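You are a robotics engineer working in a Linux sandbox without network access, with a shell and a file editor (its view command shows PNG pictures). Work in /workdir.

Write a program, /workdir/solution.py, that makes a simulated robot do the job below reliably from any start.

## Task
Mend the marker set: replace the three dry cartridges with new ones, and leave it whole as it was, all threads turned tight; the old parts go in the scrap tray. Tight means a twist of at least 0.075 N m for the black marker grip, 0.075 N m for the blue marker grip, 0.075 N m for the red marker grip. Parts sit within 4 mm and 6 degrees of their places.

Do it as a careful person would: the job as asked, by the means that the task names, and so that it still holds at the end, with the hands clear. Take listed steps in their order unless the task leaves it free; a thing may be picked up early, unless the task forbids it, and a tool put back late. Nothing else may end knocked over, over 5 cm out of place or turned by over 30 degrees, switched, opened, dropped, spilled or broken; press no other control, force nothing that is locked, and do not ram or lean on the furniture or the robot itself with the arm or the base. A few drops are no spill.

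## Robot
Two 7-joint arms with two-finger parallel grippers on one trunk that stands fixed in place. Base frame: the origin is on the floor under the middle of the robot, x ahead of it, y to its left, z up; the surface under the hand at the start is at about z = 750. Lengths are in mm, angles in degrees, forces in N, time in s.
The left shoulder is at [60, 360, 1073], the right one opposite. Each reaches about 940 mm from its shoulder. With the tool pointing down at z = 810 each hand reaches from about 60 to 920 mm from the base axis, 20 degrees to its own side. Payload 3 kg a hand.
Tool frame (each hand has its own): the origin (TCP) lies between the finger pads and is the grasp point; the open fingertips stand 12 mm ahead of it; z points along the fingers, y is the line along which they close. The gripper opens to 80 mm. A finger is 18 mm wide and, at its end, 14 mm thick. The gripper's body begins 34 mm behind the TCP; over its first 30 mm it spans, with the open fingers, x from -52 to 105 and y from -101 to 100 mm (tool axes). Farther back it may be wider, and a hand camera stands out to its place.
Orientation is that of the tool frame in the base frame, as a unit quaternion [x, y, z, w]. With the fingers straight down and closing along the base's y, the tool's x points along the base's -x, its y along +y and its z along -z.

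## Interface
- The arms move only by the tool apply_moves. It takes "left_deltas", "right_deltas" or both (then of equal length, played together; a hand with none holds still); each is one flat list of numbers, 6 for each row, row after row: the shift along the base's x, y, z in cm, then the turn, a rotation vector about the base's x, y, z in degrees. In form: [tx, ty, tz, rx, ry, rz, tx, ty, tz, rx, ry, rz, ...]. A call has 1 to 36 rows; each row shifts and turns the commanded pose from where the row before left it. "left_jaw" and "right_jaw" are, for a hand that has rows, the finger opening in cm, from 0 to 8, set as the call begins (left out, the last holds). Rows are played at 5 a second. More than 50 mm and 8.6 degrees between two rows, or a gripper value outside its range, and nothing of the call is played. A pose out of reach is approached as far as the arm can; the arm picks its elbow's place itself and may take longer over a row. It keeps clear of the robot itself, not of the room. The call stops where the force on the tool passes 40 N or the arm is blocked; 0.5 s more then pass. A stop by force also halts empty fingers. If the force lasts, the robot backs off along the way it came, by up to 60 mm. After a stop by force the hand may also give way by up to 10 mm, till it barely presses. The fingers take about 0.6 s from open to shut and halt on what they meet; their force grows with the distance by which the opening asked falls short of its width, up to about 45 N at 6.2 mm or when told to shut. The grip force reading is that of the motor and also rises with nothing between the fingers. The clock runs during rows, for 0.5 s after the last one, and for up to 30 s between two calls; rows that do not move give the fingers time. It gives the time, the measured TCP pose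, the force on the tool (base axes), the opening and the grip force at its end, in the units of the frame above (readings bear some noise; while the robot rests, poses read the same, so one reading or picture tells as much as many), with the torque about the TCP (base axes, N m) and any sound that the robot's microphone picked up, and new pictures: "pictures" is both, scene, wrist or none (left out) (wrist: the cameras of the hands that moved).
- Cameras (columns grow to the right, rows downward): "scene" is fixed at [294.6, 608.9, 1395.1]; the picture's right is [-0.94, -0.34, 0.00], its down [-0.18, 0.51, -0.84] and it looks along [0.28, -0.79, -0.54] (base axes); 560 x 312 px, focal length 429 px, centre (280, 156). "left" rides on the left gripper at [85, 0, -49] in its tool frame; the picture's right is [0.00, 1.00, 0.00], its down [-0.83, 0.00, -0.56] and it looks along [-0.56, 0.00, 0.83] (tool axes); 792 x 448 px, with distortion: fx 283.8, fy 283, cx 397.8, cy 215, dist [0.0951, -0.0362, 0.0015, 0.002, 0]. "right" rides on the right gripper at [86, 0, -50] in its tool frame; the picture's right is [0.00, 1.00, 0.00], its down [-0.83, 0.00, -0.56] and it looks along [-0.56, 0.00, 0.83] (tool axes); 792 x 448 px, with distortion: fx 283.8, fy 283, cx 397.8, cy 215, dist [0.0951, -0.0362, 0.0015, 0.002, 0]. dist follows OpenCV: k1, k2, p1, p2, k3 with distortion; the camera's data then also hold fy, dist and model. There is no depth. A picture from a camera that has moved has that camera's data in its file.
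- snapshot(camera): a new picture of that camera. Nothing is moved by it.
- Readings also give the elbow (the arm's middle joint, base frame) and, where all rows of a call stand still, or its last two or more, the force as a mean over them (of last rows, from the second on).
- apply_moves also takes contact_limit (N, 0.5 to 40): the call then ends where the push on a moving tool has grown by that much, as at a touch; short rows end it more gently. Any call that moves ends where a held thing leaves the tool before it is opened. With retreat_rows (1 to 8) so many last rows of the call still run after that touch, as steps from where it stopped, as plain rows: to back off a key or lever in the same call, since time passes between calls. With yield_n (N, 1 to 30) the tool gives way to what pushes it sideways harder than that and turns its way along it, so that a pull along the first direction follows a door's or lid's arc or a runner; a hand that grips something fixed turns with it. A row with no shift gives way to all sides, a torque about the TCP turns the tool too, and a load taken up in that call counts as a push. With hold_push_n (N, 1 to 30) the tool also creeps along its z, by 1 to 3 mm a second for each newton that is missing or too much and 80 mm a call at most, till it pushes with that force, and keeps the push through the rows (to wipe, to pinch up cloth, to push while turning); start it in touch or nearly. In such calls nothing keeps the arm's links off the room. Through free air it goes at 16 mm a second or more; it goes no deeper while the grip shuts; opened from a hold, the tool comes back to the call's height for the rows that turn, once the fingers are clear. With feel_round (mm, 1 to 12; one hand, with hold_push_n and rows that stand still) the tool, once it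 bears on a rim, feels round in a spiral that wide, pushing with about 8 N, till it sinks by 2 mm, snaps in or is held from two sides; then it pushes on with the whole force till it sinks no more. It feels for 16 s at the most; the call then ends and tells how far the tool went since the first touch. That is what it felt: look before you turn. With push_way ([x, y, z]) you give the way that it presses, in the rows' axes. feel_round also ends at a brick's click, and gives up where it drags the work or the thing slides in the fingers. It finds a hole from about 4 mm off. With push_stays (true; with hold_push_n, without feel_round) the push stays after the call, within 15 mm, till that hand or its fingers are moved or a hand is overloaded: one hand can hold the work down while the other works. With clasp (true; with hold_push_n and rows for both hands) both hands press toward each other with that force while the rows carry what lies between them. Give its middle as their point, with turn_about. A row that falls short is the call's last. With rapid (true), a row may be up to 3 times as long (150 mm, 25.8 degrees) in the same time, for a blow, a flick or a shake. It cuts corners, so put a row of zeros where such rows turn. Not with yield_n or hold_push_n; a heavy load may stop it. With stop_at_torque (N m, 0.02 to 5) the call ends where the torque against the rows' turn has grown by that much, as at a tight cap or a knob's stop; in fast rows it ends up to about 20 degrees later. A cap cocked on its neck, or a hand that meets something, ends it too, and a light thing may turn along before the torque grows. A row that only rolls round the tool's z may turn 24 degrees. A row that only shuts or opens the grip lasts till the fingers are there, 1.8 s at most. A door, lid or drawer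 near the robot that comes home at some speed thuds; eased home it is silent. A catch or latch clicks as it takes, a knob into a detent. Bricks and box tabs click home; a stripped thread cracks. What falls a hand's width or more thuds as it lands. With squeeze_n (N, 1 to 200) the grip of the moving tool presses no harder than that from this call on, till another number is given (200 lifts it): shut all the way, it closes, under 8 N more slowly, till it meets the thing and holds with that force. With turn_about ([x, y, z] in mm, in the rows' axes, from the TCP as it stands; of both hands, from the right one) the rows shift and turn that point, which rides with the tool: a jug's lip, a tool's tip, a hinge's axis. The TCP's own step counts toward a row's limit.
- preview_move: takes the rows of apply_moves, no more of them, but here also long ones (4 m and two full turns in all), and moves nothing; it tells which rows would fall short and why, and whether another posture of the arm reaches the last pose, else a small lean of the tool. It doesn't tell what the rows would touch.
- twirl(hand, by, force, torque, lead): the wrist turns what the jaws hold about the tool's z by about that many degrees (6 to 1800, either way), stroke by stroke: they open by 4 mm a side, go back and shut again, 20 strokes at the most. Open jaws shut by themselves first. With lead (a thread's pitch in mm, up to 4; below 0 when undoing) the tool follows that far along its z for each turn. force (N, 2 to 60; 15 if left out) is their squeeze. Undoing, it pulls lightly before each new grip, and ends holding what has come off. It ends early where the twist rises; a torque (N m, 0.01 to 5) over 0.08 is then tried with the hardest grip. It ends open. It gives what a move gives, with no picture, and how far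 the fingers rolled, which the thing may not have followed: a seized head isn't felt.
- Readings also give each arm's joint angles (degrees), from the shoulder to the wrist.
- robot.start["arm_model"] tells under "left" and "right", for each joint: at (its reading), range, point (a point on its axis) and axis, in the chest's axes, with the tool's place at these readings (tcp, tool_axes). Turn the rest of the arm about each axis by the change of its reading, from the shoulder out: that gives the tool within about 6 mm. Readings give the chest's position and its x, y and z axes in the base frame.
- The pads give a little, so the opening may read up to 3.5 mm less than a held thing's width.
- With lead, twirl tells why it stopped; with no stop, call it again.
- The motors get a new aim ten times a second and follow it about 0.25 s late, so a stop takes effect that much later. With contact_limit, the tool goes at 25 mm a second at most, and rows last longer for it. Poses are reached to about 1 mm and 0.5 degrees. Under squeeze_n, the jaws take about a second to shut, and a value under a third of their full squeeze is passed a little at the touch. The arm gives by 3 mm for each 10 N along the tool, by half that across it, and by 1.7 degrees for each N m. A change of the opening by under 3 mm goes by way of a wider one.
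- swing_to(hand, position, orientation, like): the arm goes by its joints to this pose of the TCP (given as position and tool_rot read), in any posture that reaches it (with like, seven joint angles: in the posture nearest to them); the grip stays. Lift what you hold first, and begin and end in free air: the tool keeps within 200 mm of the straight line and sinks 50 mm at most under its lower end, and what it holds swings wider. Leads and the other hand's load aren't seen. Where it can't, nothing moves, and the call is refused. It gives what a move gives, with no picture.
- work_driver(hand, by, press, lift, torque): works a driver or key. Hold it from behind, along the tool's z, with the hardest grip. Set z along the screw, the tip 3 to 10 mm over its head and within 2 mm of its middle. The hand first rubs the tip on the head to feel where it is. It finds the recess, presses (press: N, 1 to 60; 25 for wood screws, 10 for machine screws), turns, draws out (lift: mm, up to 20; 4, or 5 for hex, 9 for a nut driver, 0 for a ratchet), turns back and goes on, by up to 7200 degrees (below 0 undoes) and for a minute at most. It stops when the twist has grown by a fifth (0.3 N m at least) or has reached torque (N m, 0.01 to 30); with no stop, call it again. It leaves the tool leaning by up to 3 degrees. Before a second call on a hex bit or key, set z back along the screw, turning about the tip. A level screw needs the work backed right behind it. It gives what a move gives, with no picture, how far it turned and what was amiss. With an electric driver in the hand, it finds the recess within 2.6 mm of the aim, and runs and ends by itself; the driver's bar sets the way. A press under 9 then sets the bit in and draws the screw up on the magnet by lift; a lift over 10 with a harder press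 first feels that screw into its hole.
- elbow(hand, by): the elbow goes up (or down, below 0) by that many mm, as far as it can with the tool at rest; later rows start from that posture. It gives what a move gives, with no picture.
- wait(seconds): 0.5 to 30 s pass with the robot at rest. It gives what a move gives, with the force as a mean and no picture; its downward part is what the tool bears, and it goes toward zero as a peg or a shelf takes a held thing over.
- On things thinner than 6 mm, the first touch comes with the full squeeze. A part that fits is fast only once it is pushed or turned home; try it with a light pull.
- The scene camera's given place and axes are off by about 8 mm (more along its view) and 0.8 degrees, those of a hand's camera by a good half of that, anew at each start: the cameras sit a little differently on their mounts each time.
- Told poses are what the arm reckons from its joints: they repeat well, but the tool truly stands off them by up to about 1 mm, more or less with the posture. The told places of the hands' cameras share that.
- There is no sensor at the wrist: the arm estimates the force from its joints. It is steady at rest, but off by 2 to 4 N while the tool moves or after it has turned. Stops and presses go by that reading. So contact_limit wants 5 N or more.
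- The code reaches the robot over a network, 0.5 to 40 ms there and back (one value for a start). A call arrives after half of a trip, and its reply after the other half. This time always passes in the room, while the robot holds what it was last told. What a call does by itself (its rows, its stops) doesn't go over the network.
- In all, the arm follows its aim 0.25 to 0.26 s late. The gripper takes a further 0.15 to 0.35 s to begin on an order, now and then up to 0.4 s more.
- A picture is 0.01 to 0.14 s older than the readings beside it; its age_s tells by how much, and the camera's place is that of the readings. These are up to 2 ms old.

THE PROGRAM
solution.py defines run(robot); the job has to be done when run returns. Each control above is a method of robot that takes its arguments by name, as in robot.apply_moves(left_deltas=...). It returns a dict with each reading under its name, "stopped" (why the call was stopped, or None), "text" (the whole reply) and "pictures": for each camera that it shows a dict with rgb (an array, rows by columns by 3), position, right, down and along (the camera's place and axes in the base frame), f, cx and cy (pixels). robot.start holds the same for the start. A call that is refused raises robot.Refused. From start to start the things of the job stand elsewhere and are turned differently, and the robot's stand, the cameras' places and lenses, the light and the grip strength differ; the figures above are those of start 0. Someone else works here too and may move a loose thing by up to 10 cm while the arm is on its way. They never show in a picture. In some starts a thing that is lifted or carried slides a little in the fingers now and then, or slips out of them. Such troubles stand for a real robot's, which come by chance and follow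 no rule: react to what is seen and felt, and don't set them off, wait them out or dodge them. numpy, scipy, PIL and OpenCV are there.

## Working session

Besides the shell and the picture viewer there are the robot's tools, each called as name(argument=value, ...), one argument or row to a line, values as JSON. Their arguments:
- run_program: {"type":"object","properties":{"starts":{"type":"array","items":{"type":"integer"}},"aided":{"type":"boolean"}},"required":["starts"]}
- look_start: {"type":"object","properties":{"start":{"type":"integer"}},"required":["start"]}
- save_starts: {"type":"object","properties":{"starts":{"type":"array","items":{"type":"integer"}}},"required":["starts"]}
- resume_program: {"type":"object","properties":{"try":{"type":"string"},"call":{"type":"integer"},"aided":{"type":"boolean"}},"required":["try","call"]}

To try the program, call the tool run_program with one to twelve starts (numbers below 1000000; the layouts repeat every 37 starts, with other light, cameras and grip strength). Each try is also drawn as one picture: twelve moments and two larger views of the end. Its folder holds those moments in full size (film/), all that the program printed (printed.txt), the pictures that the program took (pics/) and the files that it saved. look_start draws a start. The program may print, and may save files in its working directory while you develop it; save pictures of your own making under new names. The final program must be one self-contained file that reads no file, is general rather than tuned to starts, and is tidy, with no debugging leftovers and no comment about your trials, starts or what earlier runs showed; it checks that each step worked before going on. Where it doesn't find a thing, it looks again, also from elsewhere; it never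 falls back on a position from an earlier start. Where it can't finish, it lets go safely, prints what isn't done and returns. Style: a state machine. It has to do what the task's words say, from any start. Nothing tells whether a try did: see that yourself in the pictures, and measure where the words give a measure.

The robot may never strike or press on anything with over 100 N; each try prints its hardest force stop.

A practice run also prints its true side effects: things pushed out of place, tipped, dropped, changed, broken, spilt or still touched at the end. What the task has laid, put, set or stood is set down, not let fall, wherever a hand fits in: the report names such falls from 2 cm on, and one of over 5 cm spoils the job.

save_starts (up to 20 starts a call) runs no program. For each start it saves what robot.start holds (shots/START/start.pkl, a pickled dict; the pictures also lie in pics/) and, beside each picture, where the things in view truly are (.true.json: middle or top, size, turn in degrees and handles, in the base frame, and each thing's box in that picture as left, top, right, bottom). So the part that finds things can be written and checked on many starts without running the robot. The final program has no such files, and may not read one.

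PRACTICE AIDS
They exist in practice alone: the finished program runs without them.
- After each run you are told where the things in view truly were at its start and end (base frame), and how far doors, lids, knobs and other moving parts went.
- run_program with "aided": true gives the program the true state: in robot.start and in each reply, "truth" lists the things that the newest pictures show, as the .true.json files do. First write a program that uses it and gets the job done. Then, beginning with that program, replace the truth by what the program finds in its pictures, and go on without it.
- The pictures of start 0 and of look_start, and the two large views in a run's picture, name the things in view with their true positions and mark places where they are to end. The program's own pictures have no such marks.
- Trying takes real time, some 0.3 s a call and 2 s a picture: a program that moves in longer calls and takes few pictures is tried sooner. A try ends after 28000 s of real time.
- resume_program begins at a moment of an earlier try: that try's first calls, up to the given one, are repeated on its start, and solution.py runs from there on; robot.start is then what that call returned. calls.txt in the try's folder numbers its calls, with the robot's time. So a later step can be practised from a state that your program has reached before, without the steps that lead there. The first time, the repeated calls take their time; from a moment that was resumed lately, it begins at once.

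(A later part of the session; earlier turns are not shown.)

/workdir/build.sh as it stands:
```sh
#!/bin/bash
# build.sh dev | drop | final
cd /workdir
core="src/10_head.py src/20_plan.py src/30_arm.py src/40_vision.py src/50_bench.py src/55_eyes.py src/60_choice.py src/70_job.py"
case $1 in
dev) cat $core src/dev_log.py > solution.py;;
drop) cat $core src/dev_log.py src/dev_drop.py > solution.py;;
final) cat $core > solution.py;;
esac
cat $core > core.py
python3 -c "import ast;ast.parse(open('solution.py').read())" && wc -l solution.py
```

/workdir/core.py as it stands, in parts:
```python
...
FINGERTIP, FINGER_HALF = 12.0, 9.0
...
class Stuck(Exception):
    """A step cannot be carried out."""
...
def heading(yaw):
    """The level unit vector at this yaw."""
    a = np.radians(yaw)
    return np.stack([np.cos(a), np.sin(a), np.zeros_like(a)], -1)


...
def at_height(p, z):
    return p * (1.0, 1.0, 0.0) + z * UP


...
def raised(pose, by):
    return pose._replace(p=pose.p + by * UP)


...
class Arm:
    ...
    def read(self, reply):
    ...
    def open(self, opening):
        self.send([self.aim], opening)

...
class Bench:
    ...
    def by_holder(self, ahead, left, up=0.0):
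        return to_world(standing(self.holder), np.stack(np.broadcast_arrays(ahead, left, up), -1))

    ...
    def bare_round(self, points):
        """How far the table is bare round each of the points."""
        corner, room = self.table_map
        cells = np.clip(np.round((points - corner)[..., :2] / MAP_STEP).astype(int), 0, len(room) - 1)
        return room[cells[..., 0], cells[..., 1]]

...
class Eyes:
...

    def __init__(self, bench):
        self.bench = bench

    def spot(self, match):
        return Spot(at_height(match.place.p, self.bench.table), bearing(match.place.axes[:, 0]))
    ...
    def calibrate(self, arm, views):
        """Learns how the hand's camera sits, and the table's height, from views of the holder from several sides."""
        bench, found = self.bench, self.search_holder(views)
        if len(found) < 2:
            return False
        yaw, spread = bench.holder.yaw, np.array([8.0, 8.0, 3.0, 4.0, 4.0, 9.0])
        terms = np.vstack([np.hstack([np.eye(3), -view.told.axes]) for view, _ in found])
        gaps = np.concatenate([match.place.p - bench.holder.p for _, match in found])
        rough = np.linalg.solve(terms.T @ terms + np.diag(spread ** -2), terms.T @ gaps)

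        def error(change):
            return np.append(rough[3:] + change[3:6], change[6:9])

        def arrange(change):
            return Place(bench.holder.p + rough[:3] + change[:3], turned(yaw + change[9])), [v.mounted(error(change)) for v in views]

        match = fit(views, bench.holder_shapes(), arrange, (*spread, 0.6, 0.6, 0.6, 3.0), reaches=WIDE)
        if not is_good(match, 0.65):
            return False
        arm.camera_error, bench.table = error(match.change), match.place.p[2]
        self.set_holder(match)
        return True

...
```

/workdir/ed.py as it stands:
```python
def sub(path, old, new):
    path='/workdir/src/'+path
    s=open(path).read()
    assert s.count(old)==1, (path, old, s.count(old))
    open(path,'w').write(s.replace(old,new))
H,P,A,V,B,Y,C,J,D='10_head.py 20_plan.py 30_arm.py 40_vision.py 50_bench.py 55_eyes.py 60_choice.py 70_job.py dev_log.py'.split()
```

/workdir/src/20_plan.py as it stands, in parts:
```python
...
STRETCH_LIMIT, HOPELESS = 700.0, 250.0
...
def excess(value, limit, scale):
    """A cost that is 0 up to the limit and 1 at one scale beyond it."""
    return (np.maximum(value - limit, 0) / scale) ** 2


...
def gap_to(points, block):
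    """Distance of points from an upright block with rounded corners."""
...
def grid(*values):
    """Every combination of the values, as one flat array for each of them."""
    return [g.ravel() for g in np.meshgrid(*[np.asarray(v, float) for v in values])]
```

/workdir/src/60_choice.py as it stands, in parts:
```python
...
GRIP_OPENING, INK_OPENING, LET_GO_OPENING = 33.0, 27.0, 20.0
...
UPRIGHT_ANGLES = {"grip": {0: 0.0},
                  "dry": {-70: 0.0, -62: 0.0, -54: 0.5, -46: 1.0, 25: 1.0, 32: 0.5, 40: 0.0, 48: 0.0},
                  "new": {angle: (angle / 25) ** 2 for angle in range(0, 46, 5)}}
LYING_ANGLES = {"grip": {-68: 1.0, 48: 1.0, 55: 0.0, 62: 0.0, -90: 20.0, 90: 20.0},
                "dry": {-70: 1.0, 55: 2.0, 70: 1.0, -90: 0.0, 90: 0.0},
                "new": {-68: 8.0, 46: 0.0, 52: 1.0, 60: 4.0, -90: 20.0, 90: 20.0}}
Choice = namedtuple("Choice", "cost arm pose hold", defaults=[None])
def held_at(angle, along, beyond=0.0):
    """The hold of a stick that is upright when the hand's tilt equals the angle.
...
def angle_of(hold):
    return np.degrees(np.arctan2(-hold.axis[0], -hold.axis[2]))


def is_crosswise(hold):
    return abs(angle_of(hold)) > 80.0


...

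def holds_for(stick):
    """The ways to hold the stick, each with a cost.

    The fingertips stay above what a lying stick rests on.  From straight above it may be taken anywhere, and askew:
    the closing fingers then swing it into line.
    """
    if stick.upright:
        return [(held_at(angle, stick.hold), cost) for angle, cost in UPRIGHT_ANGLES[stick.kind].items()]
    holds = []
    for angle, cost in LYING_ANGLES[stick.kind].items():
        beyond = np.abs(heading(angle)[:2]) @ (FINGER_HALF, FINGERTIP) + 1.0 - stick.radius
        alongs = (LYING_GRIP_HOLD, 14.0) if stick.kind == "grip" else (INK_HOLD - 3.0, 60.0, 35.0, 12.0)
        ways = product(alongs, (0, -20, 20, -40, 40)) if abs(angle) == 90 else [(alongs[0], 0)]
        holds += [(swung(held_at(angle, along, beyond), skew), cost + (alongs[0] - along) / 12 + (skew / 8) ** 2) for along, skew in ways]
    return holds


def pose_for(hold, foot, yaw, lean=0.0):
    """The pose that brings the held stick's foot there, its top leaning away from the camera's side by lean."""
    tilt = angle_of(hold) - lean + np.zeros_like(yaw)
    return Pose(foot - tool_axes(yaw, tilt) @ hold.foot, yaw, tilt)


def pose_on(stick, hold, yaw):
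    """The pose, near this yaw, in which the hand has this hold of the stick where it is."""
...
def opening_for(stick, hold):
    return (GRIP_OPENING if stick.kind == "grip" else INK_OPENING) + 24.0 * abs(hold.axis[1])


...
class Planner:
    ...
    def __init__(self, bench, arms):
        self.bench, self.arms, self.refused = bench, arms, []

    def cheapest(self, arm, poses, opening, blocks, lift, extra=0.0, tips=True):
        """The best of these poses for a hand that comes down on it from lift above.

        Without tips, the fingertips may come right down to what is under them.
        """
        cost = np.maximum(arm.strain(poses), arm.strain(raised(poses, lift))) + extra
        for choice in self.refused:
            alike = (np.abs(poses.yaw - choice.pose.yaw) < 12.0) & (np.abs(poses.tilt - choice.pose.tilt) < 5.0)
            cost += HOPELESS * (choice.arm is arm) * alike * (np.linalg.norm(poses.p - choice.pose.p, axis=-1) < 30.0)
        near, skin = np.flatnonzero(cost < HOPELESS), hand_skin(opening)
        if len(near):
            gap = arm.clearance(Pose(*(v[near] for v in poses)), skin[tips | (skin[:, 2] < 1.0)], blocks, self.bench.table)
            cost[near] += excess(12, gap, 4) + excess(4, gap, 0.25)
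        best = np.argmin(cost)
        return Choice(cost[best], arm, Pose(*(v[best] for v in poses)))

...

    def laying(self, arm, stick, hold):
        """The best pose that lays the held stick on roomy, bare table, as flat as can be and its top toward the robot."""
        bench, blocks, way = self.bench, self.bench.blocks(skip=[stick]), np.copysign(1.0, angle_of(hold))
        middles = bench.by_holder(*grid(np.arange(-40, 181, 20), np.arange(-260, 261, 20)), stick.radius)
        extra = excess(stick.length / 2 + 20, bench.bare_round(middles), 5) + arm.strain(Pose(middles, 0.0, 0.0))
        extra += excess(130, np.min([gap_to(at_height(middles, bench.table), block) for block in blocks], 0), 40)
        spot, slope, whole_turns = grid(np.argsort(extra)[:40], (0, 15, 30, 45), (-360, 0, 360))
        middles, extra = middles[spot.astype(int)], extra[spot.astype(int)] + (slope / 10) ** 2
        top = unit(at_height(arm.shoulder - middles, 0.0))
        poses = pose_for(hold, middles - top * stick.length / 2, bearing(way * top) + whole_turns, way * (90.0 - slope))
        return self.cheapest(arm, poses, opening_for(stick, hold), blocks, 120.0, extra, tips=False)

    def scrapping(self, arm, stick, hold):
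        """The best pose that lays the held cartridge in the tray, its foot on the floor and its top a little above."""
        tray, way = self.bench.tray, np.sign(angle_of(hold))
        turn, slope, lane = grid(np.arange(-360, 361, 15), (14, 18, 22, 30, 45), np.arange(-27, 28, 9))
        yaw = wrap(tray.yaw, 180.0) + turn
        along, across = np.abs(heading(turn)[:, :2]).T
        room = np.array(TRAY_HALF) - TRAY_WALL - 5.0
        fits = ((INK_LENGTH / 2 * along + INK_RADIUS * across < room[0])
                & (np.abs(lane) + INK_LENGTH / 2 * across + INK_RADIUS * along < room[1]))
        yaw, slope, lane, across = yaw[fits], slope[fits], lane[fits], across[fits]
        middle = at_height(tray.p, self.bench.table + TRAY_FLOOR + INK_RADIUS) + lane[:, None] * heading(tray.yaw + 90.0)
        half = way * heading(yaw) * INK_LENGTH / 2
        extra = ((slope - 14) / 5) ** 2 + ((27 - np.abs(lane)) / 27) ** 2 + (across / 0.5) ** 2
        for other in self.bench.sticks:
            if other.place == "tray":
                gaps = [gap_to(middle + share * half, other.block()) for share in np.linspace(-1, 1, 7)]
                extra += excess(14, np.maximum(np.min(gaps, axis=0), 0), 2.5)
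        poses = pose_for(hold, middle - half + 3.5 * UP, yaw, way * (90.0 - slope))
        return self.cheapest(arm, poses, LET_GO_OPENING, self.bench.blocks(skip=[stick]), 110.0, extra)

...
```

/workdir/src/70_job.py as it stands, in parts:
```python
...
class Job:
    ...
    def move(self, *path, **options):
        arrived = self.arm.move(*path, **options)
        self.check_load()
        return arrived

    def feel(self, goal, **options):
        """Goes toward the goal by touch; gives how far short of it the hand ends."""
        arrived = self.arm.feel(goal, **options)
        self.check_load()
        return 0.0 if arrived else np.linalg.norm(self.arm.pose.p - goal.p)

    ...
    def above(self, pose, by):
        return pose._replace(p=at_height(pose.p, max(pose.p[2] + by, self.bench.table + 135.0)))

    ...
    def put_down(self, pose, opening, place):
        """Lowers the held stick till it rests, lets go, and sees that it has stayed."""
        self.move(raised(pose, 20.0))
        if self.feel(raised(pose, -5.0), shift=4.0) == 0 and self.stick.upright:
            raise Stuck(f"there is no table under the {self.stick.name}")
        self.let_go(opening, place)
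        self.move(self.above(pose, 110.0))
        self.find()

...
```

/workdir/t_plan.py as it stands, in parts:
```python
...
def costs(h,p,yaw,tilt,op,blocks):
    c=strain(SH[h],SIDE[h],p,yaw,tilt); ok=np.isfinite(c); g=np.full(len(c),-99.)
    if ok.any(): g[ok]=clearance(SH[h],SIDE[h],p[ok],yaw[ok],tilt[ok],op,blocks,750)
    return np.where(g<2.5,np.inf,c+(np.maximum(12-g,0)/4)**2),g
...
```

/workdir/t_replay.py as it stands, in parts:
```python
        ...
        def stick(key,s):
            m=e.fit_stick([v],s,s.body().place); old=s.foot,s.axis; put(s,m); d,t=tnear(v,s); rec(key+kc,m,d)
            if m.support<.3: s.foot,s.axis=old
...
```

```bash
cd /workdir && python3 - <<'E'
from ed import *
sub(Y,"""    def __init__(self, bench):
        self.bench = bench

    def spot""","""    def __init__(self, bench):
        self.bench, self.table_heights = bench, []

    def spot""")
sub(Y,"""        arm.camera_error, bench.table = error(match.change), match.place.p[2]
""","""        self.table_heights.append(match.place.p[2])
        arm.camera_error, bench.table = error(match.change), np.mean(self.table_heights)
""")
sub(J,"""        self.move(raised(pose, 20.0))
        if self.feel(raised(pose, -5.0), shift=4.0) == 0 and self.stick.upright:
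            raise Stuck(f"there is no table under the {self.stick.name}")
""","""        beyond = 10.0 if self.stick.upright else 5.0
        self.move(raised(pose, 60.0))
        if self.feel(raised(pose, 16.0), shift=10.0) > 0:
            raise Stuck(f"something is in the way of the {self.stick.name}")
        if self.feel(raised(pose, -beyond), shift=4.0) == 0 and beyond > 5.0:
            raise Stuck(f"there is no table under the {self.stick.name}")
""")
sub(C,"""def holds_for(stick):
    \"\"\"The ways to hold the stick, each with a cost.

    The fingertips stay above what a lying stick rests on.  From straight above it may be taken anywhere, and askew:
    the closing fingers then swing it into line.
    \"\"\"
    if stick.upright:
        return [(held_at(angle, stick.hold), cost) for angle, cost in UPRIGHT_ANGLES[stick.kind].items()]
    holds = []
    for angle, cost in LYING_ANGLES[stick.kind].items():
        beyond = np.abs(heading(angle)[:2]) @ (FINGER_HALF, FINGERTIP) + 1.0 - stick.radius
""","""def lying_holds(stick):
    \"\"\"The ways to take the stick when it lies, each with a cost.

    The fingertips stay above what it rests on.  From straight above it may be taken anywhere, and askew: the closing
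    fingers then swing it into line.
    \"\"\"
    holds = []
    for angle, cost in LYING_ANGLES[stick.kind].items():
        beyond = np.abs(heading(angle)[:2]) @ (FINGER_HALF, FINGERTIP) + 1.0 - stick.radius
""")
sub(C,"""    return holds


def pose_for""","""    return holds


def holds_for(stick):
    if stick.upright:
        return [(held_at(angle, stick.hold), cost) for angle, cost in UPRIGHT_ANGLES[stick.kind].items()]
    return lying_holds(stick)


def pose_for""")
sub(C,"""    def cheapest(self, arm, poses, opening, blocks, lift, extra=0.0, tips=True):
        \"\"\"The best of these poses for a hand that comes down on it from lift above.
""","""    def costs(self, arm, poses, opening, blocks, lift, extra=0.0, tips=True):
        \"\"\"The cost of each of these poses for a hand that comes down on it from lift above.
""")
sub(C,"""        best = np.argmin(cost)
        return Choice(cost[best]""","""        return cost

    def cheapest(self, arm, poses, *terms, **named_terms):
        cost = self.costs(arm, poses, *terms, **named_terms)
        best = np.argmin(cost)
        return Choice(cost[best]""")
s=open('src/'+C).read()
a=s.index("    def laying("); b=s.index("    def scrapping(")
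s=s[:a]+'''    def laying(self, arm, stick, hold):
        """The best pose that lays the held stick on bare table, as flat as can be, where it can be taken lengthwise."""
        bench, blocks, way = self.bench, self.bench.blocks(skip=[stick]), np.copysign(1.0, angle_of(hold))
        ahead, left, top = grid(np.arange(-40, 201, 30), np.arange(-270, 271, 30), np.arange(90, 271, 45))
        line = bench.by_holder(ahead, left, stick.radius) + np.linspace(-0.5, 0.5, 5)[:, None, None] * stick.length * heading(top)
        room = np.min([bench.bare_round(line)] + [gap_to(at_height(line, bench.table), block) for block in blocks], (0, 1))
        retake = min(lying_holds(stick), key=lambda option: option[1] + HOPELESS * is_crosswise(option[0]))[0]
        extra = np.min([self.costs(other, pose_for(retake, line[0], top + 180.0 * (other.side - 1), 90.0), GRIP_OPENING, blocks,
                                   100.0, excess(40, room, 3), tips=False) for other in self.arms], 0)
        spot, slope, whole_turns = grid(np.argsort(extra)[:30], (0, 15, 30, 45), (-360, 0, 360))
        spot = spot.astype(int)
        poses = pose_for(hold, line[0, spot], top[spot] + 90.0 * (way - 1) + whole_turns, way * (90.0 - slope))
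        return self.cheapest(arm, poses, opening_for(stick, hold), blocks, 120.0, extra[spot] + (slope / 10) ** 2, tips=False)

'''+s[b:]
open('src/'+C,'w').write(s)
E
./build.sh dev; time OMP_NUM_THREADS=1 python3 t_relay.py 018_start48 280 | grep -v '^  '; OMP_NUM_THREADS=1 python3 t_lost.py 018_start47 018_start46 018_start44
```

```text
1837 solution.py
new red cartridge [ 721.66 -135.43  755.42] [-0.97 -0.23 -0.  ] holder Spot(p=array([728.09,  45.54, 749.57]), yaw=np.float64(0.0297975993657402)) tray Spot(p=array([ 835.27, -115.61,  749.57]), yaw=np.float64(-89.59878575381319)) block Spot(p=array([809.24, 127.97, 749.57]), yaw=np.float64(0.8373732742631059))
plan right 95 -90.0
laid 66 [ 778.21 -194.44  755.57] [-0.71  0.71  0.  ]
plan right 23 52.0
start47 141 3 red grip table [ 650. -326.  760.] [ 0.5 -0.9 -0. ] 0.06/0.00 0.29/0.16 0.29/0.66 0.20/0.40 0.30/0.44 0.83/0.75 0.22/0.65 0.26/0.33 0.31/0.33 35s
      true [((648, -322, 761), 94)]
      plan 2 right yaw 118 tilt 23 angle -68 along 26 skew 0.0 0s
start47 216 3 dry red cartridge table [ 701. -277.  755.] [-0.1 -1.  -0. ] 0.06/0.00 0.39/0.22 0.36/0.33 0.19/0.31 0.31/0.25 0.95/0.69 0.29/0.48 0.35/0.29 0.47/0.32 32s
      true [((702, -277, 756), 90)]
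      plan 12 right yaw 67 tilt 0 angle -90 along 84 skew -0.3 2s
start47 311 3 new red cartridge block [745.   3. 801.] [0. 0. 1.] 0.91/0.77 0s
      true [((745, 3, 802), 0)]
start46 109 3 blue grip table [ 726. -257.  785.] [0. 0. 1.] 0.14/0.00 0.29/0.18 0.89/0.72 0.17/0.32 0.27/0.38 0.37/0.59 0.33/0.54 0.32/0.37 0.20/0.52 32s
      true [((725, -258, 780), 0)]
      plan 0 right yaw 50 tilt 0 angle 0 along 38 skew -0.0 0s
start46 186 3 dry blue cartridge table [742. 104. 756.] [ 0.8 -0.5 -0. ] 0.01/0.00 0.42/0.38 0.24/0.31 0.13/0.33 0.15/0.27 0.78/0.52 0.38/0.48 0.35/0.44 0.48/0.35 31s
      true [((742, 104, 756), 90)]
      no plan
start46 245 3 new blue cartridge block [798. 100. 803.] [0. 0. 1.] 0.84/0.81 0s
      true [((797, 100, 802), 0)]
start46 286 6 new blue cartridge lost [695. 187. 885.] [-0.2 -0.4  0.9] 0.06/0.20 0.16/0.00 0.12/0.18 0.10/0.48 0.20/0.28 0.09/0.15 0.34/0.25 0.09/0.37 0.19/0.32 0.08/0.39 47s
      true [((520, 350, 6), 90)]
start46 310 6 new blue cartridge lost [695. 187. 885.] [-0.2 -0.4  0.9] 0.10/0.16 0.15/0.00 0.13/0.19 0.04/0.48 0.22/0.28 0.08/0.15 0.36/0.25 0.07/0.39 0.18/0.33 0.13/0.35 48s
      true [((520, 350, 6), 90)]
start46 334 6 new blue cartridge lost [695. 187. 885.] [-0.2 -0.4  0.9] 0.07/0.19 0.18/0.00 0.12/0.20 0.09/0.49 0.23/0.28 0.08/0.16 0.31/0.24 0.09/0.38 0.20/0.32 0.07/0.41 50s
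      true [((520, 350, 6), 90)]
start46 358 6 new blue cartridge lost [695. 187. 885.] [-0.2 -0.4  0.9] 0.06/0.20 0.18/0.00 0.15/0.18 0.04/0.49 0.22/0.29 0.09/0.16 0.33/0.25 0.12/0.34 0.19/0.32 0.13/0.34 47s
      true [((520, 350, 6), 90)]
start46 382 6 new blue cartridge lost [695. 187. 885.] [-0.2 -0.4  0.9] 0.05/0.19 0.18/0.00 0.12/0.19 0.12/0.48 0.23/0.28 0.09/0.15 0.35/0.25 0.10/0.37 0.18/0.33 0.08/0.40 50s
      true [((520, 350, 6), 90)]
start46 502 3 red grip table [810. -60. 761.] [-1.  -0.1 -0. ] 0.09/0.00 0.39/0.52 0.21/0.39 0.19/0.38 0.21/0.24 0.87/0.61 0.32/0.50 0.61/0.29 0.29/0.36 30s
      true [((813, -60, 761), 94)]
      no plan
start46 502 3 new blue cartridge lost [695. 187. 885.] [-0.2 -0.4  0.9] 0.14/0.18 0.18/0.00 0.13/0.15 0.01/0.46 0.20/0.33 0.11/0.17 0.50/0.36 0.13/0.37 0.15/0.33 0.04/0.34 22s
      true [((520, 350, 6), 90)]
start46 511 3 new blue cartridge lost [695. 187. 885.] [-0.2 -0.4  0.9] 0.13/0.18 0.20/0.00 0.13/0.16 0.03/0.47 0.22/0.32 0.12/0.17 0.45/0.37 0.14/0.37 0.16/0.31 0.07/0.22 23s
      true [((520, 350, 6), 90)]
start44 108 3 blue grip table [ 602. -194.  763.] [ 0.4  0.9 -0. ] 0.15/0.00 0.28/0.21 0.20/0.46 0.17/0.39 0.20/0.45 0.80/0.66 0.31/0.57 0.11/0.42 0.23/0.36 23s
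      true [((600, -197, 761), 94)]
      plan 3 left yaw -116 tilt 23 angle -68 along 26 skew 0.0 0s
start44 204 3 dry blue cartridge table [ 680. -200.  758.] [-0.5  0.9  0. ] 0.02/0.00 0.38/0.17 0.21/0.33 0.14/0.29 0.28/0.20 0.86/0.69 0.32/0.48 0.18/0.53 0.55/0.29 21s
      true [((683, -202, 756), 90)]
      plan 5 right yaw 118 tilt 1 angle 90 along 84 skew 0.0 1s
start44 297 3 new red cartridge block [724. 131. 805.] [0. 0. 1.] 0.90/0.79 0s
      true [((726, 131, 802), 0)]
start44 381 3 black grip table [568. 147. 787.] [0. 0. 1.] 0.20/0.00 0.34/0.68 0.78/0.68 0.29/0.53 0.32/0.44 0.40/0.58 0.16/0.66 0.58/0.62 0.34/0.54 26s
      true [((568, 148, 780), 0)]
      plan 0 right yaw 0 tilt 0 angle 0 along 38 skew -0.0 0s
real	0m38.402s
user	0m36.835s
sys	0m1.647s
```

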